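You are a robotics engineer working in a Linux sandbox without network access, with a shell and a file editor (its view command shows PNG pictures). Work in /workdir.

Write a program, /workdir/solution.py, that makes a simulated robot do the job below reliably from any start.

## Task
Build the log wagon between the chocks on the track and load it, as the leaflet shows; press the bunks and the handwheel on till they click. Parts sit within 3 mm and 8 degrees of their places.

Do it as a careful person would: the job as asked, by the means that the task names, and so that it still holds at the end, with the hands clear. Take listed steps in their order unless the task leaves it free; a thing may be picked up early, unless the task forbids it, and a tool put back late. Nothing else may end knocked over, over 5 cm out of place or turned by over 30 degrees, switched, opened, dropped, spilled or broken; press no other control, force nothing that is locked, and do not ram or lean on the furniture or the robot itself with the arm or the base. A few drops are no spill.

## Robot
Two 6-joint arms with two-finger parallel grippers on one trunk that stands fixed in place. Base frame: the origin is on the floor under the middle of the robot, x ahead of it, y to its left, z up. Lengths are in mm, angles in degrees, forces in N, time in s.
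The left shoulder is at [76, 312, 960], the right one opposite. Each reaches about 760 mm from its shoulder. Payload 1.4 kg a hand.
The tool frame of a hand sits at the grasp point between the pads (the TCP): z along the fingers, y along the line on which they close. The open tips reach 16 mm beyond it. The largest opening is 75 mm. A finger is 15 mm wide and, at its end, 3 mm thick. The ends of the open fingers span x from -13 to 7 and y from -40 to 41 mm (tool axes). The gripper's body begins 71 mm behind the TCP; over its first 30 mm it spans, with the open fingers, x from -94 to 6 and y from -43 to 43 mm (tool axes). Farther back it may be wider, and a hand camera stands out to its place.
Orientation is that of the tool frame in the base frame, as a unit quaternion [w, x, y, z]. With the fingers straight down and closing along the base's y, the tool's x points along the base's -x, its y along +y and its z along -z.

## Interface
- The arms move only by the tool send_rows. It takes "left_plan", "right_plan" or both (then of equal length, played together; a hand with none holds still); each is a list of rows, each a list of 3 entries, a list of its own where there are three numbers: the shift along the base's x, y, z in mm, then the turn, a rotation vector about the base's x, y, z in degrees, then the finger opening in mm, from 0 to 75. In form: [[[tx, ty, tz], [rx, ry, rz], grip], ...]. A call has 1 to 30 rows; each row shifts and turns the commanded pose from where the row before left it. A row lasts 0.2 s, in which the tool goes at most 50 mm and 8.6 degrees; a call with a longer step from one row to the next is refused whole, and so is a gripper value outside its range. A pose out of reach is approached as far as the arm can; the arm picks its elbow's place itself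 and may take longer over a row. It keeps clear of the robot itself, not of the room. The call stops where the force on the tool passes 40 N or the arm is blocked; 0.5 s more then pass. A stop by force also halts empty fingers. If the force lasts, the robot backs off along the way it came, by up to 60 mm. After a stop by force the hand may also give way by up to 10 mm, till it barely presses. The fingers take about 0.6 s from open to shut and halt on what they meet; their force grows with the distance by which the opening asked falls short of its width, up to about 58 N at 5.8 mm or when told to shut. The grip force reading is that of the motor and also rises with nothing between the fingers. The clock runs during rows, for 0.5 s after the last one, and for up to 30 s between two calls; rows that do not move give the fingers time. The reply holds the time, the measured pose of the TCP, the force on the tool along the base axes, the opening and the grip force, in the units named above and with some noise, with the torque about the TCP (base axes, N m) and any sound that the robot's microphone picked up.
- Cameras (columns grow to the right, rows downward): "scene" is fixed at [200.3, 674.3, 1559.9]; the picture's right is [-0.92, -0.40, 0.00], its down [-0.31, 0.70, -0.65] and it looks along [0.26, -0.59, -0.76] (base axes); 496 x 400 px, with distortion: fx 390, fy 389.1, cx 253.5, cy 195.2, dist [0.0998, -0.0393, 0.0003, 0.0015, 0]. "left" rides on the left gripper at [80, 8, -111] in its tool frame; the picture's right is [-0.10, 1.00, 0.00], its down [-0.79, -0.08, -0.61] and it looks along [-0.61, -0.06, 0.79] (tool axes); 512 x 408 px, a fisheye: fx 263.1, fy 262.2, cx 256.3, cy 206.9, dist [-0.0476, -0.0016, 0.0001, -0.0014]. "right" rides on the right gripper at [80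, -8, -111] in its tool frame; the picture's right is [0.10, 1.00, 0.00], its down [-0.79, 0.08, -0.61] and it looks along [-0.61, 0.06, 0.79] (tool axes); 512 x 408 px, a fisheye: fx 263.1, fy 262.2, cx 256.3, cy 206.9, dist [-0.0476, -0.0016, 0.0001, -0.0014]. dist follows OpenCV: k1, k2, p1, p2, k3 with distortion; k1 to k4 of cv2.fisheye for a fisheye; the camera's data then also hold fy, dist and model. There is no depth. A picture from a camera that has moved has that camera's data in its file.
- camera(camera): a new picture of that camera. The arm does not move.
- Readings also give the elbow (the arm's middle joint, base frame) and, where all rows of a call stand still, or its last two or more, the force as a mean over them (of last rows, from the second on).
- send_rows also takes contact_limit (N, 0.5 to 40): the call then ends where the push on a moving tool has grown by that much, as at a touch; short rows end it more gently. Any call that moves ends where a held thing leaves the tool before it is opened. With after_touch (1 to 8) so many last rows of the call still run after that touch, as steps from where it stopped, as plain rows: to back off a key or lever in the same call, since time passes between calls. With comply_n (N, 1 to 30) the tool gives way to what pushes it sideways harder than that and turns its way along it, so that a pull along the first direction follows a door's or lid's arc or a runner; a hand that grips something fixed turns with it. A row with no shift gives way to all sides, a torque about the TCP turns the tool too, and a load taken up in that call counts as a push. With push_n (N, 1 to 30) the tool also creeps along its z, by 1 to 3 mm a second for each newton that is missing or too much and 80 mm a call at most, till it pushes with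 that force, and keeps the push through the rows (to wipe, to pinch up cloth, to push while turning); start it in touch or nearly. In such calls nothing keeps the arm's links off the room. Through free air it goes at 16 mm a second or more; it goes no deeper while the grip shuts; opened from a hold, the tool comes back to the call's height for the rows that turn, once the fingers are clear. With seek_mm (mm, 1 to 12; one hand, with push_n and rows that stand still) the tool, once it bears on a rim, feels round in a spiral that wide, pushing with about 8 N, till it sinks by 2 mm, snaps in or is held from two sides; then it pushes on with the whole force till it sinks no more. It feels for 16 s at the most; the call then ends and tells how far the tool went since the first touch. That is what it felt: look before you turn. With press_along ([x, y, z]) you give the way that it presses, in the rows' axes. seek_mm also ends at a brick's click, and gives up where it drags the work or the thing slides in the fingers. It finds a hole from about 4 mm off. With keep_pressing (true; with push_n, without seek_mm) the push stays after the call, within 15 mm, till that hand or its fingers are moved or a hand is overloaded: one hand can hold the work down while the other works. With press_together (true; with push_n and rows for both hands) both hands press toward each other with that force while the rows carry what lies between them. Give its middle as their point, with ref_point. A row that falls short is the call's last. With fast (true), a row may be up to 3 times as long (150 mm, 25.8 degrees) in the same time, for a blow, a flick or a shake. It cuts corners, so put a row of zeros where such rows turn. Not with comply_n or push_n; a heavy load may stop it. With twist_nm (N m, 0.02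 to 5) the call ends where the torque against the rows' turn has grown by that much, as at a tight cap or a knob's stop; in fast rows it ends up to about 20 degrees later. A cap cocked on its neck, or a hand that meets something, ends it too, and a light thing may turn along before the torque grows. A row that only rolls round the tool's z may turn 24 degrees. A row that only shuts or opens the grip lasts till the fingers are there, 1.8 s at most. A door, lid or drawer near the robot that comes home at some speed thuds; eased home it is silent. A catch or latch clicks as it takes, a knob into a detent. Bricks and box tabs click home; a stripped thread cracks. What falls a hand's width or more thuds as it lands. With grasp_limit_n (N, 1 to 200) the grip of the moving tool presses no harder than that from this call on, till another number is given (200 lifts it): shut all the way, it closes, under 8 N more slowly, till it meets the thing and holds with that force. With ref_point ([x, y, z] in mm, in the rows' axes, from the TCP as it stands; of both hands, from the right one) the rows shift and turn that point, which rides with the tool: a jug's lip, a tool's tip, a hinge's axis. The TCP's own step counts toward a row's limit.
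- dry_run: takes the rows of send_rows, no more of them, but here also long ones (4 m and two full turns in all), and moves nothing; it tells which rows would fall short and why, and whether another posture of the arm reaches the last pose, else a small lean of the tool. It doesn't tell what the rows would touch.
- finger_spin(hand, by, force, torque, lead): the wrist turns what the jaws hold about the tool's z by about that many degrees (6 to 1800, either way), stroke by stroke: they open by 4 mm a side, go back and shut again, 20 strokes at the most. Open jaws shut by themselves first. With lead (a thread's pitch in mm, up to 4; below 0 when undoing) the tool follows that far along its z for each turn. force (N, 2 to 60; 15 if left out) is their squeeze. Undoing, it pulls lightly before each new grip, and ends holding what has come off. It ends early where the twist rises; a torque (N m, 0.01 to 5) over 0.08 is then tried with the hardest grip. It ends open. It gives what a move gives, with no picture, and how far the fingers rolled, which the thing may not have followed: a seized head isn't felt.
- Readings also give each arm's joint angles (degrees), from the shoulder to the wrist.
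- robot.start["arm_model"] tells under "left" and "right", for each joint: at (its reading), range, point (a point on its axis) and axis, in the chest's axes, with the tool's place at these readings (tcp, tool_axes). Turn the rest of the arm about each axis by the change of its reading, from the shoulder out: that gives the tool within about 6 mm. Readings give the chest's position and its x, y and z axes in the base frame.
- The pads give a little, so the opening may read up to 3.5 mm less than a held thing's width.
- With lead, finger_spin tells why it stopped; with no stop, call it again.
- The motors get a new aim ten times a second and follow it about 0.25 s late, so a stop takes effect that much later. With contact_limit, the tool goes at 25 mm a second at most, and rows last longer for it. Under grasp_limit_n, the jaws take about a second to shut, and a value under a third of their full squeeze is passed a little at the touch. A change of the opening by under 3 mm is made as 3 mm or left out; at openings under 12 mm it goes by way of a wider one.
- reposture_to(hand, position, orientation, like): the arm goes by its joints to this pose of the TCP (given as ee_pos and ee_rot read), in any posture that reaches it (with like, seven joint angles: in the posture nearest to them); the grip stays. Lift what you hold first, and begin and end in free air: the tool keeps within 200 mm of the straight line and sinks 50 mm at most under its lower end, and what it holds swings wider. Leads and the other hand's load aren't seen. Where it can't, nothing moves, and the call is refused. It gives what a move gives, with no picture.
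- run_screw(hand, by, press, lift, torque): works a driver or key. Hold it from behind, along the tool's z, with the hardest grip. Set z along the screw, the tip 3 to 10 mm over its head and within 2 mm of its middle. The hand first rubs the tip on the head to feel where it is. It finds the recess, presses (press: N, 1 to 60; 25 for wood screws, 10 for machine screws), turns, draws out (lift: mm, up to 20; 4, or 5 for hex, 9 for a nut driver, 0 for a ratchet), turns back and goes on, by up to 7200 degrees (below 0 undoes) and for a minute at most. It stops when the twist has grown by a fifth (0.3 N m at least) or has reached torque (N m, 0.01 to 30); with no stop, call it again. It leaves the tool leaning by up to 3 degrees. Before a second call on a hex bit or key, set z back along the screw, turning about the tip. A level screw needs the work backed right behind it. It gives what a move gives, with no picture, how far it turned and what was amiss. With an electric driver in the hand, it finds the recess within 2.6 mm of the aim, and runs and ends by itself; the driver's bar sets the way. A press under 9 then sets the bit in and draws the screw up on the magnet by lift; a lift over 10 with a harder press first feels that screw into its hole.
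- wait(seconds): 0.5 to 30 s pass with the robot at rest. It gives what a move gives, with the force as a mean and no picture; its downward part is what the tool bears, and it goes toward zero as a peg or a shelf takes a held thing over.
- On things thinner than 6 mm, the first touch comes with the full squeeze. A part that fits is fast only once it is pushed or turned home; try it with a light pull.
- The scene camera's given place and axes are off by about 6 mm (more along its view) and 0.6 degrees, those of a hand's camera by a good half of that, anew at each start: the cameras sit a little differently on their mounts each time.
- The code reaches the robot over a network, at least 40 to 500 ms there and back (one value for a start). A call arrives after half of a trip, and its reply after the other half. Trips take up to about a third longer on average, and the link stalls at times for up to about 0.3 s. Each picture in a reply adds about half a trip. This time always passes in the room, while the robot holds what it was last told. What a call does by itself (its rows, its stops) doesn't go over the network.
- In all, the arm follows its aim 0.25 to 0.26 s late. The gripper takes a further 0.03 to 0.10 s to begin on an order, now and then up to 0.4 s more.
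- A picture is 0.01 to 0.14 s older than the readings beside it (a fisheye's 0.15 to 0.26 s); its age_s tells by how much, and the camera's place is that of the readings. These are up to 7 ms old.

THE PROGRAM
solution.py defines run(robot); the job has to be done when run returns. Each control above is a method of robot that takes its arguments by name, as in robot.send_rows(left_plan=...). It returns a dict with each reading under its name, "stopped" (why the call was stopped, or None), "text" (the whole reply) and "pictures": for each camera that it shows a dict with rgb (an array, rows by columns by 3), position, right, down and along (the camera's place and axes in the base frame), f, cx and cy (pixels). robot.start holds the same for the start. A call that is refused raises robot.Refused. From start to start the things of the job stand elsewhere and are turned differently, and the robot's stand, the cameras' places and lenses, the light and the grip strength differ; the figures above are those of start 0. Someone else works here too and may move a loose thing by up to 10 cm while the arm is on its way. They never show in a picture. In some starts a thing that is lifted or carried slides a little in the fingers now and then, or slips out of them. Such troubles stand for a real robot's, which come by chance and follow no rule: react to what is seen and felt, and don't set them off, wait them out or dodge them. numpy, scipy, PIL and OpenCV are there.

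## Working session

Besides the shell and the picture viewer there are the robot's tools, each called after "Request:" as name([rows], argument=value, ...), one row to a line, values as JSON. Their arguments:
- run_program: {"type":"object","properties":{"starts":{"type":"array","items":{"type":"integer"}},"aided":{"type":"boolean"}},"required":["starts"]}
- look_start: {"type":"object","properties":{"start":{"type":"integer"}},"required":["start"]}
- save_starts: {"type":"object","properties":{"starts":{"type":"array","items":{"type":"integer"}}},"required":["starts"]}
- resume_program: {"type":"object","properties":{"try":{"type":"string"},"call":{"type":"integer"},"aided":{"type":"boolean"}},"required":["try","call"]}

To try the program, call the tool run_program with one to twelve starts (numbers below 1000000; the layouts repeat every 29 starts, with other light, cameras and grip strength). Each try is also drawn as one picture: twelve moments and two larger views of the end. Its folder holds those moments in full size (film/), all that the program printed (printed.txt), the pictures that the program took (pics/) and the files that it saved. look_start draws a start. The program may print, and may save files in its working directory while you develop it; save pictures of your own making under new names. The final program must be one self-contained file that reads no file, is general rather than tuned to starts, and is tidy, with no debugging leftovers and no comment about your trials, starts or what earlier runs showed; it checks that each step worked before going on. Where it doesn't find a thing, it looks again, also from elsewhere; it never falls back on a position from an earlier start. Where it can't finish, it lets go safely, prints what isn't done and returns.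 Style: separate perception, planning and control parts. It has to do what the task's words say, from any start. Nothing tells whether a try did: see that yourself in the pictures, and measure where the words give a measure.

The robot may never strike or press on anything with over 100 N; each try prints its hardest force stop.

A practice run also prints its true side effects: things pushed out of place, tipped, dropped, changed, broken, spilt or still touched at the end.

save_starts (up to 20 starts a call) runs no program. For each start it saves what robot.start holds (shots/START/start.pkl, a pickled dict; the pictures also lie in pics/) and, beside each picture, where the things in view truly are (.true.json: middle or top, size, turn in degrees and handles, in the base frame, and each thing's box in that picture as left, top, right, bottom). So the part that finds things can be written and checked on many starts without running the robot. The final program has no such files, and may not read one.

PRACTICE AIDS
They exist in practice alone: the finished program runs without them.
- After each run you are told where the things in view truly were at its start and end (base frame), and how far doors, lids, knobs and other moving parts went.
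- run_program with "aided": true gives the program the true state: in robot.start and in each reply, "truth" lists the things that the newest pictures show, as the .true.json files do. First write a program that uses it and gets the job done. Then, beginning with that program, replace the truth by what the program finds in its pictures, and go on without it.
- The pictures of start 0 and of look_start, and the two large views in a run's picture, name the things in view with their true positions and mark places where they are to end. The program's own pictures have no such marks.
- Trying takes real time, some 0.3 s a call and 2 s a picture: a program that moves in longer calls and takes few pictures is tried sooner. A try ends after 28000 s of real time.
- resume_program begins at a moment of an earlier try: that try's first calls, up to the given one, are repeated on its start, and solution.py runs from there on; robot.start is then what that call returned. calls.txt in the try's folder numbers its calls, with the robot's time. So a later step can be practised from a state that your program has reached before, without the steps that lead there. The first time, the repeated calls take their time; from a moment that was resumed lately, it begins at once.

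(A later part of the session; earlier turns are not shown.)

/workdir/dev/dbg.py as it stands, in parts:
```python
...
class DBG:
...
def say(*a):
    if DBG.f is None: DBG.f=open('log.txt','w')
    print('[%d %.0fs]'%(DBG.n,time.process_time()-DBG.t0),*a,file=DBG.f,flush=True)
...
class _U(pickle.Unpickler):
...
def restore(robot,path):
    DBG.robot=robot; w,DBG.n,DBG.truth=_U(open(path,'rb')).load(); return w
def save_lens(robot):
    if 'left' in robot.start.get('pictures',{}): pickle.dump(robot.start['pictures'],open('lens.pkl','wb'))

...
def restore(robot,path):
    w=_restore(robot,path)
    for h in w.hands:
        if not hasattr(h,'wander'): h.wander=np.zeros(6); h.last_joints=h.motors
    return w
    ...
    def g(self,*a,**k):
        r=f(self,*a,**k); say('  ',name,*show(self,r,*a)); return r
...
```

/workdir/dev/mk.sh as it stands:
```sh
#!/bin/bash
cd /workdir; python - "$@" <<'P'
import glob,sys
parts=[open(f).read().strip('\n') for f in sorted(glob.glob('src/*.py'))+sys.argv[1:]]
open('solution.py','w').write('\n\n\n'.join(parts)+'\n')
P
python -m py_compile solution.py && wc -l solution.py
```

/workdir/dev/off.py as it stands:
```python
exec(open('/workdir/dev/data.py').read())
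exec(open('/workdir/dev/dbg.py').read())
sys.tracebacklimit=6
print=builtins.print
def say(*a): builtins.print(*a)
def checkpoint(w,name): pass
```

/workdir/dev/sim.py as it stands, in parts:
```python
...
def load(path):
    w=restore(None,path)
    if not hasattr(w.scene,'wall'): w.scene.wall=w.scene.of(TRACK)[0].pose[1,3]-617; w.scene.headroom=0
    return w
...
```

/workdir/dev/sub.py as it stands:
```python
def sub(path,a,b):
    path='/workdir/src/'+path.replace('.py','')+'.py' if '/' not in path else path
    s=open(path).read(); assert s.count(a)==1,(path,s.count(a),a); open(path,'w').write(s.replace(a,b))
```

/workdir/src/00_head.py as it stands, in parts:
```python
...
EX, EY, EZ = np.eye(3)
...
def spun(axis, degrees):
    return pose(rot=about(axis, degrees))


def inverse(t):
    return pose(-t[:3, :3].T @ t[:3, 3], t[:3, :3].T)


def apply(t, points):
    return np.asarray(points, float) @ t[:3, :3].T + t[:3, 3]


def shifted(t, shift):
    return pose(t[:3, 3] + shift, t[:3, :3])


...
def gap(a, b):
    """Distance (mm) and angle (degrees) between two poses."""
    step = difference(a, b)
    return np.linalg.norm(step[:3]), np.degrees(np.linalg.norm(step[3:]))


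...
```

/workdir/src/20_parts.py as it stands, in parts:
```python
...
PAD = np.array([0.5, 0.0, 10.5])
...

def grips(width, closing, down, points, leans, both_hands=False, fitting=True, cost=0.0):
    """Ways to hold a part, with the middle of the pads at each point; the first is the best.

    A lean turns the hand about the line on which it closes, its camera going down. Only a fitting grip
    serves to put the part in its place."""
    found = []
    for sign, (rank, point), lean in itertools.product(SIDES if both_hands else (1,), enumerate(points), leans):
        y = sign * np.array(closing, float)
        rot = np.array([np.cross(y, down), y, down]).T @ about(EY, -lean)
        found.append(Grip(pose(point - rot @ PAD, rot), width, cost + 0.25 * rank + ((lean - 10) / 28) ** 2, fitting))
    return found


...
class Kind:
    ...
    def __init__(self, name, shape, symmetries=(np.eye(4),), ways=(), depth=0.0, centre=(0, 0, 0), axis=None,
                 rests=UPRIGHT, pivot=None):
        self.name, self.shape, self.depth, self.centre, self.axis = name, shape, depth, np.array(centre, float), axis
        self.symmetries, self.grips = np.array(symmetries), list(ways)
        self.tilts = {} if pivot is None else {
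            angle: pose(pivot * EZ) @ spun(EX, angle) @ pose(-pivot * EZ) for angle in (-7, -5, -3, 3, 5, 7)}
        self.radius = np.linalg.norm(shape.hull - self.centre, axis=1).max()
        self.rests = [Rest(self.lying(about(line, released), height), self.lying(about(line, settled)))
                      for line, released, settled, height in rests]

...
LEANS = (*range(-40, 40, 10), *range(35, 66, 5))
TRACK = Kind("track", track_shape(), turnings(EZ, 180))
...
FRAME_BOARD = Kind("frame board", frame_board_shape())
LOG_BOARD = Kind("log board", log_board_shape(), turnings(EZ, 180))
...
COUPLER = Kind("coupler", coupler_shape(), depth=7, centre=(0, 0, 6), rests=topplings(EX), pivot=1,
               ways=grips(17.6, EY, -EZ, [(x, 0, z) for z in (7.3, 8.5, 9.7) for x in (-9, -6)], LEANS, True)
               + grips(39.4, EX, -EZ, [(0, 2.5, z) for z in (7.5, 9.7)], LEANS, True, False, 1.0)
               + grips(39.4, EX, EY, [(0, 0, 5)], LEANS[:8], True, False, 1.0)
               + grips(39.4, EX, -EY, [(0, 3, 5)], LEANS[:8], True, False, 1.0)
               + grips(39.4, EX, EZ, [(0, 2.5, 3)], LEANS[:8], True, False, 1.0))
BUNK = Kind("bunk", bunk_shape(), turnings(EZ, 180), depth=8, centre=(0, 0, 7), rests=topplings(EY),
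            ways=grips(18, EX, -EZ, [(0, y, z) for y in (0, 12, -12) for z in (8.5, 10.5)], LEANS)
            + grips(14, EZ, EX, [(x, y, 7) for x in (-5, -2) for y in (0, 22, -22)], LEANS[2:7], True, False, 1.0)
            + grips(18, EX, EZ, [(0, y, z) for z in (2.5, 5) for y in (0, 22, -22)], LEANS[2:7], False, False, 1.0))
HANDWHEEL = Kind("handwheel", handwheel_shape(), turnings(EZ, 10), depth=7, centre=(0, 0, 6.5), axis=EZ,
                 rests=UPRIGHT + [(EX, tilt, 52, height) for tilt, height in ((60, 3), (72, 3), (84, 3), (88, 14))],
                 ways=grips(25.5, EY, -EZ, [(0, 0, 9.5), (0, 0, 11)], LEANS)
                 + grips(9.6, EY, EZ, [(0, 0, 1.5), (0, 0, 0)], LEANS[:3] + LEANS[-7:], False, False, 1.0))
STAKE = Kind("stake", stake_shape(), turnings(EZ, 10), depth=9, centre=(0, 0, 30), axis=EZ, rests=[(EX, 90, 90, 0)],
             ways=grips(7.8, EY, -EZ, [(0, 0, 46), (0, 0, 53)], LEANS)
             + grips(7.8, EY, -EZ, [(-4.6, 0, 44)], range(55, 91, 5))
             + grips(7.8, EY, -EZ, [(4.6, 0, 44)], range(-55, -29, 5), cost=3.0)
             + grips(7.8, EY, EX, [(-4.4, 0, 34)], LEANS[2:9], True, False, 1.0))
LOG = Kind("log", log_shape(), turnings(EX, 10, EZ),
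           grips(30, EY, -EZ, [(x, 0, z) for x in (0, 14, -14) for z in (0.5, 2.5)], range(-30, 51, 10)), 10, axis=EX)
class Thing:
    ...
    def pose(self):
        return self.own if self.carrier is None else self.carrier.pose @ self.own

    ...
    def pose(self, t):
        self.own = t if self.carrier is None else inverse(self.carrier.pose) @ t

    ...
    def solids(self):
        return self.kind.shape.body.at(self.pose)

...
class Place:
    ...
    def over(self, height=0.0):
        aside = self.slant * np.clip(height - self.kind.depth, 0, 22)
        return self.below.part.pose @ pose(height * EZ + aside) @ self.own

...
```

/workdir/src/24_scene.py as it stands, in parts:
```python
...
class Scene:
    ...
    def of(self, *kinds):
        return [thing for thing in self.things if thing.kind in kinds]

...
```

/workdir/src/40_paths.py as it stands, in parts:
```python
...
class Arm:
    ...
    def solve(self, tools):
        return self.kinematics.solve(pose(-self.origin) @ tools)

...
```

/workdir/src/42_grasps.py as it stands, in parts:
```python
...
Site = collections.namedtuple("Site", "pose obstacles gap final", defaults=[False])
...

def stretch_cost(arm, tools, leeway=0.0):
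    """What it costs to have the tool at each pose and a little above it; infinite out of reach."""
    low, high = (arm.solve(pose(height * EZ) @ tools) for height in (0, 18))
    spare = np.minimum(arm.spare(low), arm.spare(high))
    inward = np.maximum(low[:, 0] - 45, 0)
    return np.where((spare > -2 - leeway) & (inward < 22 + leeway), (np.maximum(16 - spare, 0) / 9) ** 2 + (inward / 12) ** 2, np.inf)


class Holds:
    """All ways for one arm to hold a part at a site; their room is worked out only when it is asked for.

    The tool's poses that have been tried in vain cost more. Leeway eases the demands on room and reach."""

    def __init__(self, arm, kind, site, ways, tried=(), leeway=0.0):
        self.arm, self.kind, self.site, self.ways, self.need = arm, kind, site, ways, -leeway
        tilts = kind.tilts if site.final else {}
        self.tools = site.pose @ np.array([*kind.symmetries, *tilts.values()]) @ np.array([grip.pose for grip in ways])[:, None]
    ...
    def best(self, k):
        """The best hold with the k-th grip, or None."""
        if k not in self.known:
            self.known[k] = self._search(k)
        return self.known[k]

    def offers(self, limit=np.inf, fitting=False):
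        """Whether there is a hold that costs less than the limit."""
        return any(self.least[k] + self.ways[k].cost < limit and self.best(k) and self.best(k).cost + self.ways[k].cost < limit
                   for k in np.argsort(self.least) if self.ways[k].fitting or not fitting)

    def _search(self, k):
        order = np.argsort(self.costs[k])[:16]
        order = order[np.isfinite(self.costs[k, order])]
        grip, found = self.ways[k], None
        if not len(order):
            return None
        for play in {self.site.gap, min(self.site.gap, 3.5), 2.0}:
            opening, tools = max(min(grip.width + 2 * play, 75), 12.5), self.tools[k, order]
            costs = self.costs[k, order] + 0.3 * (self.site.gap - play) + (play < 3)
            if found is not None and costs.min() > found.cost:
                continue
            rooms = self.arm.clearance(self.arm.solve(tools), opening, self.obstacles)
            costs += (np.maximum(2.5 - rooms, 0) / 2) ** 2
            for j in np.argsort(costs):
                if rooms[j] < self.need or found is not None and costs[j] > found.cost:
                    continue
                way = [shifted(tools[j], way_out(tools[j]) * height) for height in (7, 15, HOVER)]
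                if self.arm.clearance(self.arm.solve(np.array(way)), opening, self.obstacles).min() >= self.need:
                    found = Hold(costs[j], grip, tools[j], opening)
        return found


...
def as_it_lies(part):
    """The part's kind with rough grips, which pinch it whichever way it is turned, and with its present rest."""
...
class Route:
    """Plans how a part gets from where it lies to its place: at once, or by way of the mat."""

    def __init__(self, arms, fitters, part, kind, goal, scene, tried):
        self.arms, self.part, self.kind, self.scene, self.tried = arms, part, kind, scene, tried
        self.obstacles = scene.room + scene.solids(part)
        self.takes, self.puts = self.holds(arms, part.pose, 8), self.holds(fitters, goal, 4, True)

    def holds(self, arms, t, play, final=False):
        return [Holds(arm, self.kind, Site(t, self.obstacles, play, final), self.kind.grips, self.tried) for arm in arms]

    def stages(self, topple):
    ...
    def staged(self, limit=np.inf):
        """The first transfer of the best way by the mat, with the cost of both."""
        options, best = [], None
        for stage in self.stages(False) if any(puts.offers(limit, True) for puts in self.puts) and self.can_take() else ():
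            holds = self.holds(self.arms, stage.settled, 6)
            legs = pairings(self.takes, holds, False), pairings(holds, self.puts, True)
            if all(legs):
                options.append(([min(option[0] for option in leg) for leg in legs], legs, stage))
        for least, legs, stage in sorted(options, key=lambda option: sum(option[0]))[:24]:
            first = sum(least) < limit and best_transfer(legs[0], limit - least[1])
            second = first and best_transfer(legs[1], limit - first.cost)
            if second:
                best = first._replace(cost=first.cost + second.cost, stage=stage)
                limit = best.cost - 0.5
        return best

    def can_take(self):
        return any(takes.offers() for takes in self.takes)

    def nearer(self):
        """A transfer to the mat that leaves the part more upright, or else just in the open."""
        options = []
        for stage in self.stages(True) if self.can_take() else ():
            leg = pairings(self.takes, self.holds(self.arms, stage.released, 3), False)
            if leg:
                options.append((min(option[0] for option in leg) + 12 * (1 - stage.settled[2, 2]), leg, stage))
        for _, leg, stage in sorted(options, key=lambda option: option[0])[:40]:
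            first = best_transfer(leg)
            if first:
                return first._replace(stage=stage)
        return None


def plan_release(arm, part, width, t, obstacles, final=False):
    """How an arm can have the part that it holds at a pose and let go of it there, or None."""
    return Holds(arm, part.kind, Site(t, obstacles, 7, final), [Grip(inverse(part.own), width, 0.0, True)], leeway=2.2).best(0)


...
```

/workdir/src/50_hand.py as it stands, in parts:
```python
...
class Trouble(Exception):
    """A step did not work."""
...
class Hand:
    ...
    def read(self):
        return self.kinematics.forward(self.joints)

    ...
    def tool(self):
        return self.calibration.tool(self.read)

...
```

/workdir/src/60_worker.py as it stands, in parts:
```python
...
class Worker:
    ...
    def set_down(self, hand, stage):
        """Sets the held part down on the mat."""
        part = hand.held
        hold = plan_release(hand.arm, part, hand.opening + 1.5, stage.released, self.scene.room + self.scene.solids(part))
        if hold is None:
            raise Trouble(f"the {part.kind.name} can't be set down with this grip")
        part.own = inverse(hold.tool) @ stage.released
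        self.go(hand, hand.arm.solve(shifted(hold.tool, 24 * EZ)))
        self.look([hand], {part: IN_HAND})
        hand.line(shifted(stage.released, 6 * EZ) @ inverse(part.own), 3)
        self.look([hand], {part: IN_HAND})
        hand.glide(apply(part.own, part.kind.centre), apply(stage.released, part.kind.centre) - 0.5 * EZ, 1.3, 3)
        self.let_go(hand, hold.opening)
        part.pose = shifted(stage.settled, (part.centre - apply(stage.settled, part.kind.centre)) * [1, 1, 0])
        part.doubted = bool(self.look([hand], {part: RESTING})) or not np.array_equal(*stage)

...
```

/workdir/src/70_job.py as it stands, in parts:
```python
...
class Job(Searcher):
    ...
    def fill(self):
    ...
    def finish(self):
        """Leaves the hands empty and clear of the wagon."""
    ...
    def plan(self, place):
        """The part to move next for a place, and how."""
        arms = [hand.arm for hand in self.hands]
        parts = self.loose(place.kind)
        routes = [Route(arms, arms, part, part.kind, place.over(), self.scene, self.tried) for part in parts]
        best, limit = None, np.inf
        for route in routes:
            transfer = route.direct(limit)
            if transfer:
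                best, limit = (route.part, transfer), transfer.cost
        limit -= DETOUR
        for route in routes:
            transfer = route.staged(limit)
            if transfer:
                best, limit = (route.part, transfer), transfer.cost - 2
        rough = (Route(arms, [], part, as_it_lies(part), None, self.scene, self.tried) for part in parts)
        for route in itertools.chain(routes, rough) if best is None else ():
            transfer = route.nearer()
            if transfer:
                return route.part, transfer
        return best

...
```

```bash
cd /workdir && grep -v -E "look [0-9]" runs/048_start24/log.txt | cut -c1-175 | head -150
```

```text
[308 0s] == checkpoint 0308 call 308
[308 0s] PLAN right coupler NONE 0.4s
[308 1s] PLAN stroke coupler [793.55 390.27 747.69] r 736 yaw -50 shift [-10.04 -11.15] up [-0.79 -0.    0.62] q [ -9.  76.  48.   4.  73. -88.] 0.2s
[312 1s]       stake 0.83/62 own moved [ 0.07  0.27  0.01 -0.02  0.   -0.  ] at [458.4  364.58 751.58]
[315 1s]       stake 0.82/62 own moved [-0.07  0.4   0.02  0.13 -0.02  0.  ] at [458.34 364.98 751.6 ]
[318 1s]      glide left left 0.1 off [-0.03 -0.21] F [-1.2  0.   0.5] 3 calls
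[320 2s]       stake 0.79/34 own moved [-0.    0.    0.   -0.17  0.1   0.  ] at [458.3  364.98 751.6 ]
[322 2s]       stake 0.80/54 own moved [-1.64 -0.16  0.24  0.16 -1.76 -0.03] at [455.97 366.15 775.53]
[322 2s]    take opening 6.4
[322 2s] PLAN stroke coupler [793.55 390.27 747.69] r 736 yaw -50 shift [-10.04 -11.15] up [-0.79  0.03  0.61] q [ -9.  76.  48.   4.  73. -88.] 0.2s
[326 3s]       coupler 0.70/115 own moved [-0.14  0.54 -0.04 -0.91 -0.53 -1.4 ] at [793.4  391.05 741.65]
[326 3s]       stake 0.76/54 own moved [ 0.07  0.    0.07 -0.03  0.04  0.01] at [810.5  402.39 764.86]
[331 3s]      glide left left -0.9 off [-0.47  0.54] F [0.1 0.2 1.5] 4 calls
[334 3s]       coupler 0.62/129 own moved [ 1.17 -2.3   0.08 -1.22 -0.28 19.35] at [784.53 377.61 741.73]
[334 4s] PLAN stroke coupler [784.5  377.58 747.73] r 726 yaw -32 shift [-10.04 -11.15] up [-0.75 -0.1   0.65] q [ -5.  74.  50.   6.  84. -80.] 0.2s
[336 4s]       coupler 0.65/117 own moved [-0.24  0.33 -0.03 -0.1   0.61  0.05] at [784.29 377.94 741.7 ]
[336 4s]       stake 0.79/54 own moved [ 0.07 -0.05 -0.07  0.12  0.1  -0.03] at [801.01 390.76 765.19]
[342 4s]      glide left left -0.5 off [-0.65 -0.39] F [0.6 0.5 1.3] 5 calls
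[345 4s]       coupler 0.57/118 own moved [ 4.43 -1.5   0.13 -0.08  0.73 15.31] at [778.69 365.29 741.83]
[345 5s] PLAN stroke coupler [778.79 365.3  747.83] r 719 yaw -16 shift [-10.04 -11.15] up [-0.7  -0.18  0.69] q [ -5.  72.  49.  12. 106.  89.] 0.2s
[348 5s]       coupler 0.60/161 own moved [ 0.26 -0.79 -0.03  0.45 -0.17  1.75] at [778.94 364.51 741.79]
[348 5s]       stake 0.81/54 own moved [-0.13  0.02 -0.06 -0.05 -0.1   0.01] at [791.02 379.31 764.26]
[355 5s]      glide left left -1.5 off [-0.75 -0.44] F [0.8 0.7 1.5] 6 calls
[358 6s]       coupler 0.68/141 own moved [ -0.97   0.97   0.01   0.16  -0.28 -25.56] at [767.94 354.33 741.8 ]
[358 6s] PLAN stroke coupler [767.97 354.25 747.8 ] r 708 yaw -40 shift [-10.04 -11.15] up [-0.67 -0.16  0.72] q [ -5.  72.  48.  17. 104.  90.] 0.4s
[360 6s]       coupler 0.67/141 own moved [-0.08 -0.15 -0.01 -0.63 -0.52 -0.96] at [767.85 354.18 741.79]
[360 6s]       stake 0.81/54 own moved [ 0.01  0.01  0.01 -0.02  0.01  0.  ] at [784.3  367.81 763.78]
[367 6s]      glide left left -2.2 off [-0.36 -0.37] F [-5.5  0.5  2.4] 6 calls
[370 7s]       coupler 0.66/141 own moved [2.21 4.01 0.11 0.31 0.29 0.48] at [760.03 347.05 741.9 ]
[370 7s] PLAN stroke coupler [760.03 347.   747.9 ] r 699 yaw -41 shift [-10.04 -11.15] up [-0.67 -0.15  0.72] q [ -4.  69.  54.  14. 104.  90.] 0.4s
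[372 7s]       coupler 0.68/141 own moved [-0.04  0.12  0.    0.11 -0.05 -0.07] at [759.99 347.18 741.9 ]
[372 7s]       stake 0.81/54 own moved [ 0.05 -0.01  0.02  0.05  0.04 -0.01] at [776.55 362.23 766.03]
[378 8s]      glide left left 1.9 off [ 0.71 -0.11] F [-0.2  0.6  2.1] 5 calls
[381 8s]       coupler 0.65/147 own moved [ 0.88  2.68  0.07  0.26  0.11 -5.12] at [750.84 338.71 741.97]
[381 8s] PLAN stroke coupler [750.85 338.62 747.97] r 690 yaw -46 shift [ -7.5  -12.99] up [-0.64 -0.13  0.76] q [ -4.  67.  55.  18. 103.  90.] 0.4s
[383 9s]       coupler 0.66/147 own moved [-0.03  0.08  0.   -0.52  0.06 -0.4 ] at [750.81 338.79 741.97]
[383 9s]       stake 0.80/54 own moved [ 0.01 -0.03 -0.06  0.03  0.03 -0.  ] at [764.27 356.14 764.75]
[389 9s]      glide left left 0.1 off [0.01 0.25] F [0.1 0.  1.6] 5 calls
[392 9s]       coupler 0.69/141 own moved [-2.32 -1.95 -0.06  0.22  0.08  1.77] at [740.99 323.85 741.91]
[392 10s] PLAN stroke coupler [741.01 323.79 747.91] r 679 yaw -44 shift [-10.04 -11.15] up [-0.6  -0.1   0.79] q [ -3.  68.  52.  23. 102.  91.] 0.5s
[394 10s]       coupler 0.67/141 own moved [ 0.01 -0.02 -0.   -0.12 -0.24 -0.27] at [741.   323.83 741.91]
[394 10s]       stake 0.82/54 own moved [-0.05  0.02  0.04 -0.03 -0.07  0.  ] at [756.67 337.45 762.99]
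[398 10s]      glide left left -0.5 off [0.34 0.26] F [-8.  -0.2  1.6] 3 calls
[401 11s]       coupler 0.71/142 own moved [-2.11 -3.96 -0.09  0.36 -0.32 10.04] at [728.85 308.72 741.82]
[401 11s] PLAN stroke coupler [728.82 308.64 747.82] r 667 yaw -35 shift [ -7.5  -12.99] up [-0.59 -0.27  0.76] q [  6.  67.  55.  17. 102. -62.] 0.5s
[404 12s]       coupler 0.66/122 own moved [-0.54  0.57 -0.04 -0.44  0.41  0.07] at [728.31 309.29 741.78]
[404 12s]       stake 0.77/54 own moved [ 0.08 -0.04 -0.02  0.06  0.1  -0.01] at [742.06 324.1  763.71]
[408 12s]      glide left left -1.0 off [-0.45  0.76] F [-1.1  0.8  1.3] 3 calls
[411 12s]       coupler 0.69/111 own moved [ 0.55 -2.52  0.03 -0.32 -0.56 11.38] at [721.36 293.78 741.81]
[411 13s] PLAN stroke coupler [721.32 293.78 747.81] r 659 yaw -23 shift [-10.04 -11.15] up [-0.55 -0.15  0.83] q [  5.  66.  52.  25.  93. -70.] 0.5s
[411 13s]    rake RAKED [721.32 293.78 747.81] r 659
[411 13s] == checkpoint 0411 call 411
[416 15s]       stake 0.72/52 0.80/57 own moved [ 1.17  0.19 -2.53 -0.22  1.63  0.06] at [458.49 362.07 784.93]
[419 15s]       stake 0.79/52 0.82/55 own moved [-0.37 -0.01  0.17 -0.04 -0.39  0.01] at [458.47 365.35 770.37]
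[425 15s]      glide left left 0.2 off [ 0.98 -0.27] F [1.6 1.  0.1] 6 calls
[430 15s]      glide left left 0.1 off [0.4 0.4] F [-0.4  0.1  1.2] 5 calls
[430 15s]    align [-0.4   0.4  10.64] 1.1
[436 15s]      glide left left -0.8 off [-0.12 -0.11] F [ 0.8 -0.1  1.4] 6 calls
[438 16s]       stake 0.72/42 0.84/45 own moved [ 0.59  0.09 -0.41 -0.14  0.59  0.04] at [457.9  364.25 758.55]
[438 16s]    lower 5.5 [ 0.21 -0.37  4.88] 0.8 [ 0.8 -0.1  1.4]
[442 16s]      glide left left -1.0 off [ 0.05 -0.21] F [-0.8 -0.5  1.2] 4 calls
[444 16s]       stake 0.80/41 0.82/41 own moved [ 0.17 -0.03  0.52  0.06  0.09 -0.01] at [457.93 364.17 754.23]
[444 16s]    lower 2 [ 0.27 -0.34  0.53] 0.7 [-0.8 -0.5  1.2]
[446 16s]    let_go [-0.6  0.5 -1.3]
[448 17s]       stake 0.69/70 0.81/68 own moved [ 0.05  0.07 -0.46  0.14 -0.21  0.  ] at [457.97 364.09 753.78]
[448 17s]    run RESULT borrowed stake [ 0.33 -0.27  0.08] 0.5
[448 17s] == checkpoint 0448 call 448
[448 26s] PLAN right coupler [721.32 293.78 747.81] left cost 4.3 take [ 0.65 -0.28 -0.7 ] 34 put [ 0.71  0.   -0.71] 24 stage [447.67 141.14 742.  ] 8.9s
[452 26s]       coupler 0.63/98 own moved [-0.95  0.05 -0.13 -0.25  0.14 -0.27] at [720.41 293.83 741.69]
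[455 27s]       coupler 0.68/66 own moved [ 1.08 -0.34  0.28  0.14  0.85  0.02] at [721.49 293.49 741.96]
[458 27s]      glide left left -0.1 off [ 0.2  -0.49] F [-8.2 -0.9  2.4] 3 calls
[460 27s]       coupler 0.68/61 own moved [ 0.42 -0.17  0.61  0.07  0.17  0.49] at [721.82 293.1  742.57]
[462 27s]       coupler 0.64/61 own moved [-0.13  0.03 -0.07  0.03 -0.21  0.08] at [721.3  293.28 763.51]
[462 27s]    take opening 17.1
[465 28s]       coupler 0.54/62 own moved [-0.06 -0.07 -0.01  0.11 -0.19  0.07] at [446.83 144.07 765.53]
[467 29s]       coupler 0.52/62 own moved [ 0.23 -0.06  0.11  0.23  0.43  0.09] at [447.54 140.7  748.29]
[475 29s]      glide left left 0.1 off [ 1.24 -1.11] F [-0.3  1.5  4.3] 8 calls
[477 29s]    let_go [ 0.6  1.3 -2.4]
[478 29s]       coupler 0.64/97 own moved [ 0.11  0.72  0.01 -0.14 -0.23 -0.02] at [449.03 140.74 742.01]
[478 29s]    set_down None
[478 29s] == checkpoint 0478 call 478
[478 36s] PLAN right coupler [449.   140.76 748.01] left cost 0.6 take [ 0. -0. -1.] 34 put [ 0.  0. -1.] 24 stage [447.67 141.14 742.  ] 6.8s
[481 36s]       coupler 0.71/125 own moved [0.89 0.01 0.03 0.18 0.43 0.  ] at [449.91 140.76 742.04]
[484 37s]       coupler 0.64/124 own moved [-0.21 -0.12 -0.01 -0.1   0.29 -0.02] at [449.7  140.64 742.03]
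[488 37s]      glide left left -1.1 off [-0.95  0.36] F [-4.8  2.2  1. ] 4 calls
[490 37s]       coupler 0.52/100 own moved [ 0.03  0.08  0.   -0.6  -0.15 -0.18] at [449.73 141.04 742.04]
[492 37s]       coupler 0.61/100 own moved [-0.04  0.08 -0.07 -0.23 -0.25 -0.05] at [449.14 141.4  764.39]
[492 37s]    take opening 17.4
[494 38s]       coupler 0.61/100 own moved [ 0.02 -0.01  0.12 -0.01  0.01 -0.1 ] at [448.04 141.14 766.44]
[496 38s]       coupler 0.56/99 own moved [ 0.01 -0.1  -0.07 -0.02  0.21  0.3 ] at [448.82 141.06 748.11]
[501 38s]      glide left left -0.1 off [-0.29  0.19] F [ 1.2 -0.4  5.2] 5 calls
[503 38s]    let_go [-0.5 -0.4 -2.4]
[504 38s]       coupler 0.69/124 own moved [ 0.85 -0.14  0.03 -0.17 -0.18  0.17] at [448.23 141.19 742.03]
[504 38s]    set_down None
[504 38s] == checkpoint 0504 call 504
[504 46s] PLAN right coupler [448.21 141.2  748.03] left cost 0.6 take [ 0. -0. -1.] 34 put [ 0.  0. -1.] 24 stage [447.67 141.14 742.  ] 7.4s
[507 46s]       coupler 0.73/125 own moved [ 0.06  0.04  0.   -0.23  0.27 -0.21] at [448.29 141.23 742.03]
[510 47s]       coupler 0.65/124 own moved [-0.24  0.03 -0.01  0.12 -0.    0.01] at [448.05 141.26 742.02]
[514 47s]      glide left left -0.7 off [ 0.33 -0.51] F [-0.3 -0.2  1.4] 4 calls
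[516 47s]       coupler 0.52/100 own moved [ 0.02  0.07  0.   -0.33  0.1  -0.4 ] at [448.07 140.81 742.03]
[518 47s]       coupler 0.59/101 own moved [ 0.    0.13  0.03  0.09 -0.04 -0.5 ] at [447.41 141.61 764.55]
[518 47s]    take opening 17.3
[520 48s]       coupler 0.58/101 own moved [-0.01 -0.04  0.    0.05 -0.18 -0.18] at [447.7  142.07 766.33]
[522 48s]       coupler 0.58/101 own moved [ 0.   -0.06 -0.04  0.08  0.11  0.21] at [448.46 141.84 748.29]
[531 48s]      glide left left 0.1 off [-0.88 -0.  ] F [-3.6  1.7  8.1] 9 calls
[533 48s]    let_go [ 3.  -0.8 -1.7]
[534 49s]       coupler 0.68/125 own moved [ 0.41  0.31  0.01 -0.29 -0.34 -0.09] at [447.2  141.45 742.01]
[534 49s]    set_down None
[534 49s] == checkpoint 0534 call 534
[534 56s] PLAN right coupler [447.17 141.48 748.01] left cost 0.6 take [ 0.01 -0.   -1.  ] 34 put [ 0.  0. -1.] 24 stage [447.67 141.14 742.  ] 7.6s
[537 57s]       coupler 0.74/125 own moved [-0.05  0.06 -0.   -0.08  0.04 -0.05] at [447.15 141.51 742.01]
[540 57s]       coupler 0.63/124 own moved [-0.15 -0.11 -0.01  0.19  0.39 -0.2 ] at [447.   141.39 742.01]
[544 57s]      glide left left -0.3 off [-0.67 -0.26] F [-0.2 -0.3  0.8] 4 calls
[546 57s]       coupler 0.53/99 own moved [-0.02  0.74 -0.02 -0.35  0.01 -0.53] at [446.98 141.9  741.99]
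[548 58s]       coupler 0.58/99 own moved [ 0.01  0.16  0.04 -0.02  0.03 -0.55] at [446.04 142.91 764.94]
[548 58s]    take opening 17.3
[550 58s]       coupler 0.58/99 own moved [ 0.   -0.03  0.09 -0.01 -0.15 -0.16] at [447.01 141.43 766.85]
[552 59s]       coupler 0.54/99 own moved [ 0.   -0.12 -0.05  0.1   0.07  0.28] at [451.1  139.35 748.04]
[557 59s]      glide left left 0.0 off [0.56 0.06] F [ 0.1 -0.9  3. ] 5 calls
[559 59s]    let_go [ 3.1 -2.4 -2.1]
[560 59s]       coupler 0.69/124 own moved [-0.13 -0.16 -0.   -0.28 -0.12  0.08] at [448.1  141.03 742.  ]
[560 59s]    set_down None
[560 59s] == checkpoint 0560 call 560
[560 67s] PLAN right coupler [448.09 141.06 748.  ] left cost 0.6 take [ 0. -0. -1.] 34 put [ 0.  0. -1.] 24 stage [447.67 141.14 742.  ] 7.6s
[563 67s]       coupler 0.73/125 own moved [ 0.05 -0.1   0.   -0.8   0.12  0.09] at [448.14 140.93 742.  ]
[566 67s]       coupler 0.61/124 own moved [-0.19  0.06 -0.01 -0.75 -0.22 -0.39] at [447.95 140.98 741.99]
[569 68s]      glide left left 0.2 off [1.13 0.22] F [-0.2  0.4  0.6] 3 calls
[571 68s]       coupler 0.53/101 own moved [-0.03 -0.3   0.    0.12 -0.36 -0.65] at [447.92 141.28 741.98]
[573 68s]       coupler 0.58/101 own moved [ 0.02  0.23  0.07 -0.15  0.11 -0.48] at [447.36 141.17 763.43]
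[573 68s]    take opening 17.3
[575 69s]       coupler 0.56/101 own moved [-0.02  0.05 -0.11 -0.15 -0.03 -0.16] at [447.88 140.95 766.1 ]
[577 69s]       coupler 0.54/101 own moved [ 0.03 -0.09  0.02 -0.13  0.2   0.28] at [448.42 140.82 747.88]
[583 69s]      glide left left 0.3 off [ 0.47 -0.2 ] F [ 1.4 -0.7  6. ] 6 calls
[585 69s]    let_go [ 0.3  0.  -1.6]
[586 70s]       coupler 0.73/124 own moved [ 0.27 -0.41  0.01 -0.33  0.09  0.1 ] at [448.42 140.53 742.01]
[586 70s]    set_down None
[586 70s] == checkpoint 0586 call 586
[586 77s] PLAN right coupler [448.42 140.57 748.01] left cost 0.6 take [-0.   -0.01 -1.  ] 34 put [ 0.  0. -1.] 24 stage [447.67 141.14 742.  ] 7.4s
[589 77s]       coupler 0.68/125 own moved [-0.04 -0.15 -0.   -0.46  0.05 -0.43] at [448.38 140.39 742.01]
[592 78s]       coupler 0.63/124 own moved [-0.18  0.19 -0.01  0.57  0.07  0.34] at [448.2  140.57 742.  ]
[596 78s]      glide left left -0.1 off [-0.15 -0.11] F [-1.3 -0.1  1.2] 4 calls
[598 78s]       coupler 0.51/99 own moved [ 0.08 -0.02  0.02 -0.36  0.05 -0.98] at [448.28 140.52 742.02]
[600 79s]       coupler 0.61/100 own moved [ 0.04  0.15  0.22  0.14  0.03 -0.58] at [446.82 141.48 763.46]
[600 79s]    take opening 17.3
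[602 79s]       coupler 0.62/100 own moved [-0.03 -0.02  0.01  0.11 -0.27 -0.01] at [447.57 140.63 765.28]
[604 79s]       coupler 0.58/100 own moved [ 0.01 -0.13 -0.03  0.17  0.13  0.12] at [447.84 139.86 748.24]
[612 80s]      glide left left 0.1 off [-0.43  0.42] F [-0.2  0.2  8. ] 8 calls
[614 80s]    let_go [ 3.  -0.8 -1. ]
[615 80s]       coupler 0.70/125 own moved [ 0.54  0.34  0.02 -0.75  0.09  0.16] at [447.79 141.9  742.02]
[615 80s]    set_down None
```

```bash
cd /workdir && cat > /tmp/p4.py <<'E'
import sys; A=sys.argv[1:]; sys.argv=['x']
exec(open('/workdir/dev/sim.py').read())
print=builtins.print
w=load('runs/048_start24/cp_0478.pkl')
fam={'block':[g for g in COUPLER.grips if g.fitting],
 'headY':grips(15.3,EY,-EZ,[(x,0,z) for x in (11,13) for z in (8,9.5)],LEANS,True),
 'headX':grips(12.4,EX,-EZ,[(13.6,y,z) for y in (0,-3,3,-6,6) for z in (14.5,15.5,16.5,17.3)],LEANS,True)}
track=w.scene.of(TRACK)[0]; t0=track.pose
print(t0[:3,3],[h.arm.base for h in w.hands])
import copy
K=copy.copy(COUPLER); K.tilts={a:pose(EZ)@spun(EX,a)@pose(-EZ) for a in (-11,-9,-7,-5,-3,3,5,7,9,11)}
for place in w.places[3:5]:
    if place.part: w.scene.things.remove(place.part)
for dy in (0,-75,-150):
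  track.pose=shifted(t0,dy*EY)
  for place in w.places[3:5]:
    for hand in w.hands:
      out=[]
      for name,ways in fam.items():
        h=Holds(hand.arm,K,Site(place.over(),w.scene.room+w.scene.solids(*w.scene.of(FRAME_BOARD,LOG_BOARD,STAKE,LOG,BUNK,HANDWHEEL)),4,True),ways)
        hs=[x for x in (h.best(j) for j in range(len(ways)) if h.least[j]<np.inf) if x]
        if not hs: out.append(name+' -'); continue
        b=min(hs,key=lambda x:x.cost+x.grip.cost); tilt=gap(b.tool@inverse(b.grip.pose),place.over())[1]
        out.append('%s %.1f(l%.0f,t%.0f,e%.0f,p%s)'%(name,b.cost+b.grip.cost,np.degrees(np.arccos(-b.tool[2,2])),tilt,hand.arm.solve(b.tool)[2],apply(b.grip.pose,PAD).round()))
      print(dy,place.name,hand.side,*out)
E
python3 /tmp/p4.py 2>&1 | tail -20 | cut -c1-200
```

```text
[603.36 148.47 741.86] [array([ 62.09, 301.69, 919.81]), array([  75.75, -294.06,  921.18])]
0 left coupler left block 7.3(l7,t7,e47,p[-9.  0.  7.]) headY 7.3(l21,t7,e47,p[11.  0.  8.]) headX 1.3(l20,t0,e54,p[14.  0. 17.])
0 left coupler right block - headY - headX -
0 right coupler left block - headY - headX 2.9(l45,t0,e59,p[14.  0. 17.])
0 right coupler right block 6.2(l65,t3,e46,p[-9.  0.  7.]) headY 5.9(l65,t3,e48,p[11.  0.  8.]) headX 2.7(l40,t0,e53,p[14.  0. 17.])
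-75 left coupler left block 6.2(l40,t5,e45,p[-9.  0.  7.]) headY 6.4(l35,t5,e44,p[11.  0.  8.]) headX 1.7(l30,t0,e73,p[14.  0. 17.])
-75 left coupler right block - headY - headX -
-75 right coupler left block - headY - headX 4.4(l60,t0,e58,p[14.  0. 17.])
-75 right coupler right block 5.3(l60,t3,e48,p[-9.  0.  7.]) headY 5.3(l60,t3,e48,p[11.  0.  8.]) headX 2.0(l30,t0,e53,p[14.  0. 17.])
-150 left coupler left block 5.2(l60,t3,e48,p[-9.  0.  7.]) headY 5.4(l55,t3,e45,p[11.  0.  8.]) headX 1.7(l30,t0,e63,p[14.  0. 17.])
-150 left coupler right block - headY - headX 5.9(l65,t0,e48,p[14.  0. 17.])
-150 right coupler left block - headY - headX 15.0(l72,t7,e39,p[14. -3. 17.])
-150 right coupler right block 5.6(l45,t5,e48,p[-9.  0.  7.]) headY 5.7(l40,t5,e46,p[11.  0.  8.]) headX 1.7(l30,t0,e69,p[14.  0. 17.])
```

```bash
cd /workdir && python3 - <<'E'
exec(open('/workdir/dev/sub.py').read())
sub('20_parts','''               + grips(39.4, EX, -EZ, [(0, 2.5, z)''','''               + [grip for lean in range(0, 51, 10) for grip in grips(12.4, EX, -EZ, [(13.6, 1, 9 + tip_depth(lean))], [lean], True, cost=3.0)]
               + grips(39.4, EX, -EZ, [(0, 2.5, z)''')
sub('20_parts','''def grips(width,''','''def tip_depth(lean):
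    """How far the fingertips reach below the middle of the pads at a lean."""
    return 5.5 * np.cos(np.radians(lean)) + 6 * np.sin(np.radians(lean))


def grips(width,''')
sub('20_parts','for angle in (-7, -5, -3, 3, 5, 7)}','for angle in (-9, -7, -5, -3, 3, 5, 7, 9)}')
s=open('src/42_grasps.py').read()
a=s.index('def stretch_cost'); b=s.index('class Holds')
s=s[:a]+'''def stretch_cost(arm, tools, leeway):
    """What it costs to have the tool at each pose and a little above it; infinite out of reach."""
    low, high = (arm.solve(pose(height * EZ) @ tools) for height in (0, 18))
    spare = np.minimum(arm.spare(low), arm.spare(high))
    inward = np.maximum(low[:, 0] - 45, 0)
    beyond = np.maximum(-2 - spare, inward - 22).clip(0)
    return np.where(beyond <= leeway, (np.maximum(16 - spare, 0) / 9) ** 2 + (inward / 12) ** 2 + 3 * beyond, np.inf)


'''+s[b:]
open('src/42_grasps.py','w').write(s)
sub('42_grasps','costs += (np.maximum(2.5 - rooms, 0) / 2) ** 2\n','costs += (np.maximum(2.5 - rooms, 0) / 2) ** 2 + 4 * np.maximum(-rooms, 0)\n')
sub('42_grasps','''    def __init__(self, arms, fitters, part, kind, goal, scene, tried):
        self.arms, self.part, self.kind, self.scene, self.tried = arms, part, kind, scene, tried
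        self.obstacles = scene.room + scene.solids(part)
        self.takes, self.puts = self.holds(arms, part.pose, 8), self.holds(fitters, goal, 4, True)

    def holds(self, arms, t, play, final=False):
        return [Holds(arm, self.kind, Site(t, self.obstacles, play, final), self.kind.grips, self.tried) for arm in arms]
''','''    def __init__(self, arms, part, kind, goal, scene, tried):
        self.arms, self.part, self.kind, self.scene, self.tried = arms, part, kind, scene, tried
        self.obstacles = scene.room + scene.solids(part)
        self.takes, self.puts = self.holds(part.pose, 8), [] if goal is None else self.holds(goal, 4, True)

    def holds(self, t, play, final=False):
        site = Site(t, self.obstacles, play, final)
        return [Holds(arm, self.kind, site, self.kind.grips, self.tried, 1.0 * final) for arm in self.arms]
''')
sub('42_grasps','holds = self.holds(self.arms, stage.settled, 6)','holds = self.holds(stage.settled, 6)')
sub('42_grasps','self.holds(self.arms, stage.released, 3)','self.holds(stage.released, 3)')
sub('42_grasps','''if any(puts.offers(limit, True) for puts in self.puts) and self.can_take() else ():''','''if self.can_put(limit) and self.can_take() else ():''')
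sub('42_grasps','''    def nearer(self):''','''    def can_put(self, limit=np.inf):
        return any(puts.offers(limit, True) for puts in self.puts)

    def nearer(self):''')
sub('42_grasps','leeway=2.2','leeway=2.6')
sub('70_job','''        routes = [Route(arms, arms, part, part.kind, place.over(), self.scene, self.tried) for part in parts]
''','''        routes = [Route(arms, part, part.kind, place.over(), self.scene, self.tried) for part in parts]
        if not any(route.can_put() for route in routes):
            raise Trouble("no hand has room to put it in")
''')
sub('70_job','Route(arms, [], part, as_it_lies(part)','Route(arms, part, as_it_lies(part)')
sub('60_worker','apply(stage.released, part.kind.centre) - 0.5 * EZ, 1.3, 3)','apply(stage.released, part.kind.centre) + 0.3 * EZ, 1.3, 3)')
E
cat > /tmp/main.py <<'E'
class Stop(Exception): pass
def run(robot):
    DBG.robot=robot; w=restore(robot,'../048_start24/cp_0478.pkl'); w.link.reading=robot.start; save_lens(robot)
    try: w.fill(); w.finish()
    except Exception: say(traceback.format_exc())
E
dev/mk.sh dev/dbg.py /tmp/main.py; timeout 250 python dev/sim.py runs/048_start24/cp_0478.pkl 2>&1 | cut -c1-190 | head -30; tail -3 runs/048_start24/calls.txt | cut -c1-200; head -3 runs/048_start24/calls.txt | cut -c1-200
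```

```text
3078 solution.py
PLAN right coupler [449.   140.76 748.01] right cost 7.3 take [ 0.    0.64 -0.77] 19 put [ 0.64  0.01 -0.77] 20 stage None 3.7s
PLAN left bunk [ 472.3  -234.15  756.96] right cost 0.9 take [ 0.    0.01 -1.  ] 34 put [ 0.  0. -1.] 30 stage [403.12  19.18 742.  ] 0.8s
PLAN left bunk [403.13  19.17 749.  ] left cost 0.8 take [ 0.   -0.5  -0.87] 34 put [ 0.5   0.01 -0.87] 26 stage None 0.1s
PLAN right bunk [ 468.89 -186.38  757.04] right cost 1.2 take [ 0.    0.01 -1.  ] 34 put [ 0.  0. -1.] 30 stage [403.12  19.18 742.  ] 0.8s
PLAN right bunk [403.13  19.17 749.  ] left cost 1.0 take [ 0.   -0.57 -0.82] 34 put [ 0.57  0.01 -0.82] 26 stage None 0.1s
PLAN handwheel [720.43 369.12 748.65] left cost 2.8 take [ 0.72  0.13 -0.68] 42 put [ 0.67 -0.37 -0.64] 34 stage None 0.8s
PLAN far stake of the right bunk [495.21 363.94 782.5 ] left cost 0.5 take [ 0.43  0.26 -0.87] 24 put [ 0.44 -0.24 -0.87] 16 stage None 0.4s
PLAN far stake of the left bunk [532.03 363.83 782.27] left cost 0.2 take [ 0.34 -0.05 -0.94] 24 put [ 0.34 -0.05 -0.94] 16 stage None 0.4s
PLAN near stake of the right bunk [457.87 364.04 783.58] left cost 1.3 take [ 0.43  0.49 -0.76] 24 put [ 0.61 -0.21 -0.77] 16 stage None 0.3s
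PLAN near stake of the left bunk [421.32 364.48 781.07] left cost 0.8 take [ 0.14 -0.56 -0.81] 24 put [ 0.57 -0.09 -0.82] 16 stage None 0.2s
PLAN far log [ 606.07 -136.75  764.93] right cost 1.5 take [ 0.26  0.19 -0.95] 46 put [ 0.15 -0.09 -0.98] 42 stage [403.12  49.18 756.62] 3.4s
PLAN far log [403.13  49.17 756.62] left cost 1.0 take [ 0.3  -0.17 -0.94] 46 put [ 0.33 -0.33 -0.88] 38 stage None 0.4s
PLAN near log [ 550.04 -140.75  765.09] right cost 5.9 take [-0.05  0.33 -0.94] 46 put [ 0.71  0.36 -0.6 ] 38 stage None 5.1s
PLAN top log [ 661.43 -133.1   765.65] right cost 8.0 take [ 0.25  0.51 -0.82] 46 put [ 0.43 -0.25 -0.87] 42 stage [403.12  49.18 756.62] 14.5s
PLAN top log [403.12  49.17 756.62] left cost 5.0 take [ 0.66 -0.38 -0.64] 46 put [ 0.13 -0.76 -0.63] 38 stage None 1.5s
DONE 49s
643 977.9 s send_rows
644 979.7 s send_rows
645 979.8 s camera
1 3.7 s send_rows
2 3.8 s camera
3 5.8 s send_rows
```

Request:
resume_program(try="048_start24", call=478)

```text
start 24: the program ran to its end; ended at 1565 s after 508 calls; force stops 0; side effects: none; picture: runs/049_start24/film.png
truly, at the start (base frame, mm): wheelset middle [417.0, -25.0, 764.0], turned -129.0 degrees; wheelset middle [447.0, -132.0, 768.0], turned -86.0 degrees; wagon frame middle [526.0, 453.0, 785.0], turned 0.0 degrees; knuckle coupler middle [557.0, 365.0, 756.0], turned -90.0 degrees; knuckle coupler middle [776.0, 391.0, 748.0], turned -51.0 degrees; stake middle [403.0, 366.0, 783.0], turned -90.0 degrees; stake middle [440.0, 365.0, 783.0], turned -90.0 degrees; stake middle [477.0, 365.0, 783.0], turned -90.0 degrees; stake middle [514.0, 365.0, 783.0], turned -90.0 degrees; log middle [644.0, -132.0, 765.0], turned -86.0 degrees; log middle [588.0, -136.0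, 765.0], turned -86.0 degrees; log middle [532.0, -140.0, 765.0], turned -86.0 degrees; log bunk middle [451.0, -186.0, 757.0], turned -86.0 degrees; log bunk middle [454.0, -234.0, 757.0], turned -86.0 degrees; brake handwheel middle [702.0, 370.0, 748.0], turned -144.0 degrees; wheel and log board middle [530.0, -140.0, 748.0], turned -86.0 degrees
truly, at the end (base frame, mm): wheelset middle [570.0, 160.0, 784.0], turned -93.0 degrees; wheelset middle [564.0, 56.0, 784.0], turned -93.0 degrees; wagon frame middle [583.0, 150.0, 809.0], turned -91.0 degrees; knuckle coupler middle [586.0, 274.0, 789.0], turned 89.0 degrees; knuckle coupler middle [581.0, 24.0, 815.0], turned -91.0 degrees; stake middle [403.0, 366.0, 783.0], turned -90.0 degrees; stake middle [440.0, 365.0, 783.0], turned -178.0 degrees; stake middle [477.0, 365.0, 783.0], turned -90.0 degrees; stake middle [514.0, 365.0, 783.0], turned -90.0 degrees; log middle [643.0, -143.0, 765.0], turned -88.0 degrees; log middle [587.0, -145.0, 765.0], turned -88.0 degrees; log middle [531.0, -148.0, 765.0], turned -88.0 degrees; log bunk middle [582.0, 100.0, 827.0], turned -91.0 degrees; log bunk middle [585.0, 203.0, 817.0], turned 89.0 degrees; brake handwheel middle [555.0, 57.0, 854.0], turned 41.0 degrees; chocked track middle [567.0, 108.0, 758.0], turned -93.0 degrees
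```

```bash
cd /workdir && grep -E "PLAN|RESULT|PRINT|SNAPPED|>>|press|take|ease|lower|align" runs/049_start24/log.txt | cut -c1-175 | head -120
```

```text
[478 4s] PLAN right coupler [449.   140.76 748.01] right cost 7.3 take [ 0.    0.64 -0.77] 19 put [ 0.64  0.01 -0.77] 20 stage None 3.5s
[493 5s]    take opening 12.2
[526 12s]    align [ 0.73 -0.26  8.6 ] 0.6
[534 14s]    lower 3.5 [-0.05 -0.47  3.72] 1.0 [-3.3 -1.5  2.4]
[538 15s]    lower 2 [-0.01 -0.43  0.98] 1.7 [0.4 0.7 1. ]
[542 16s]    run RESULT right coupler [-0.52 -0.26  0.01] 7.7
[542 17s] PLAN left bunk [ 472.3  -234.15  756.96] right cost 0.9 take [ 0.    0.01 -1.  ] 34 put [ 0.  0. -1.] 30 stage [403.12  19.18 742.  ] 0.7s
[557 18s]    take opening 17.3
[569 18s] PLAN left bunk [403.26  18.88 748.99] left cost 0.8 take [ 0.01 -0.5  -0.86] 34 put [ 0.5   0.02 -0.87] 26 stage None 0.0s
[583 19s]    take opening 17.1
[596 23s]    align [ 0.23 -0.68  9.  ] 0.9
[607 24s]    lower 4 [-0.13  0.3   6.77] 0.4 [ 1.6 -0.5 11. ]
[608 24s]    >> send_rows {'push_n': 25, 'press_along': [0, 0, -1], 'seek_mm': 3} stopped in row 3 (left hand): it sank and bears again, or is held from two sides; the command
[608 24s]    press left (25,) 1 [-5.3  2.4  2.7]
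[609 24s]    ease left [-5.2  1.8  2.6] [598.26 201.51 835.81]
[613 25s]    run RESULT left bunk [-0.03  0.07  0.27] 0.1
[613 26s] PLAN right bunk [ 468.89 -186.38  757.04] right cost 1.2 take [ 0.    0.01 -1.  ] 34 put [ 0.  0. -1.] 30 stage [403.12  19.18 742.  ] 0.8s
[628 27s]    take opening 17.3
[640 28s] PLAN right bunk [403.54  19.66 749.01] left cost 1.0 take [ 0.5  -0.29 -0.82] 34 put [ 0.57  0.01 -0.82] 26 stage None 0.1s
[654 29s]    take opening 17.0
[679 34s]    align [-0.32 -0.58  9.03] 0.2
[687 35s]    lower 4 [-0.02  0.31  4.15] 0.5 [0.2 0.4 1.4]
[688 35s]    >> send_rows {'push_n': 25, 'press_along': [0, 0, -1], 'seek_mm': 3} stopped in row 3 (left hand): it sank and bears again, or is held from two sides; the command
[688 35s]    press left (25,) 2 [-7.4  3.   2.4]
[689 35s]    ease left [-4.5  1.8  2.3] [600.55  97.72 834.18]
[693 37s]    run RESULT right bunk [-0.01  0.25  0.21] 0.3
[693 38s] PLAN handwheel [720.43 369.12 748.65] left cost 2.8 take [ 0.72  0.13 -0.68] 42 put [ 0.72 -0.25 -0.65] 34 stage None 0.8s
[705 39s]    take opening 23.8
[719 45s]    align [-0.39  0.38  8.79] 0.6
[728 47s]    lower 3.5 [-1.09  0.36  7.19] 2.0 [-0.1 -0.3  3.7]
[737 48s]    align [0.14 0.27 8.71] 1.3
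[746 50s]    lower 3.5 [-0.59  0.29  7.04] 1.5 [-1.1  0.1  4. ]
[754 52s]    align [0.19 0.57 7.33] 0.3
[761 54s]    lower 3.5 [0.39 1.   7.31] 0.8 [-2.6 -0.8  3.9]
[770 55s]    align [ 0.14 -0.96  7.36] 0.6
[779 57s]    lower 3.5 [ 0.58 -1.11  3.53] 0.7 [-1.6  1.5  1.6]
[784 60s]    lower 2 [ 0.6  -0.59  2.89] 0.7 [-2.6 -0.2  3.2]
[788 62s]    run RESULT handwheel [ 0.54 -0.81  0.91] 0.1
[809 63s]    press left (25,) 2 [-5.9  4.3 21.6]
[810 63s]    press right (30,) 2 [ 0.7 -1.9 12.5]
[811 63s]    press right (30,) 2 [-4.4 -9.3 29.3]
[812 63s]    press right (30,) 2 [ -5.5 -10.2  30.1]
[813 63s]    ease right [9.  5.8 5.8] [614.76  70.63 830.83]
[815 63s]    ease left [ 2.3 -2.7  4.5] [617.59 189.86 843.87]
[818 64s] PRINT handwheel: the handwheel is not where it was
[861 73s]    press left (25,) 2 [-5.5  7.6 24.8]
[862 73s]    press right (30,) 2 [-3.8  0.  16.5]
[863 73s]    press right (30,) 2 [-10.5  -1.7  26.5]
[864 73s]    >> send_rows {'push_n': 30, 'press_along': [0, 0, -1]} None right joints allow a turn about the tool's z of: [210.0, -20.0] / heard: snap
[864 73s]    press right (30,) 3 [-8.  -4.2 29.4]
[865 73s]    ease right [10.7  7.4  4.9] [611.54  73.75 833.53]
[866 73s]    >> send_rows {} None right joints allow a turn about the tool's z of: [210.0, -20.0] / heard: pop
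[867 73s]    ease left [-0.5 -4.4  5.7] [606.81 184.59 847.58]
[868 73s]    >> send_rows {} None left joints allow a turn about the tool's z of: [30.0, 0.0] / heard: snap
[870 73s] PRINT handwheel: the handwheel is not where it was
[872 74s]    >> send_rows {} None right joints allow a turn about the tool's z of: [140.0, -110.0] / the right forearm leant on something, up to 9 N
[873 74s]    >> send_rows {} None left joints allow a turn about the tool's z of: [110.0, -120.0] / the right forearm leant on something, up to 6 N
[875 74s]    >> send_rows {} None left joints allow a turn about the tool's z of: [70.0, -170.0] / the right forearm leant on something, up to 6 N
[877 74s]    >> send_rows {} None left joints allow a turn about the tool's z of: [160.0, -80.0] / the right forearm leant on something, up to 5 N
[878 84s] PLAN frame [584.85 107.56 809.77] left cost 13.8 take [-0.05 -0.91 -0.42] 30 put [ 0.03 -0.91 -0.42] 22 stage None 0.2s
[879 84s]    >> send_rows {} None right joints allow a turn about the tool's z of: [120.0, -120.0] / the right forearm leant on something, up to 5 N
[882 84s] PRINT frame: the frame is not where it was
[889 90s] PLAN frame [584.88 107.26 809.85] right cost 12.9 take [ 0.06  0.86 -0.5 ] 30 put [ 0.    0.87 -0.5 ] 26 stage [427.76 140.79 742.  ] 0.5s
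[904 92s]    take opening 13.0
[914 96s] PLAN frame [426.17 140.14 776.57] left cost 8.5 take [ 0.   -0.77 -0.64] 30 put [ 0.05 -0.77 -0.64] 22 stage None 0.2s
[928 99s]    take opening 13.4
[950 108s]    align [-0.29  2.28 15.67] 8.3
[959 111s]    lower 10.5 [ 0.34  2.77 11.45] 8.7 [ 2.8  0.4 -0.2]
[972 114s]    lower 2 [2.07 3.25 6.51] 10.3 [6.8 0.2 2.1]
[976 117s]    run RESULT frame [4.01 3.03 5.86] 9.4
[976 117s] PLAN frame [602.22 149.77 814.07] left cost 12.6 take [ 0.07 -0.78 -0.62] 30 put [ 0.06 -0.71 -0.71] 22 stage None 0.5s
[980 118s] PRINT frame: the frame is not where it was
    self.takes, self.puts = self.holds(part.pose, 8), [] if goal is None else self.holds(goal, 4, True)
```

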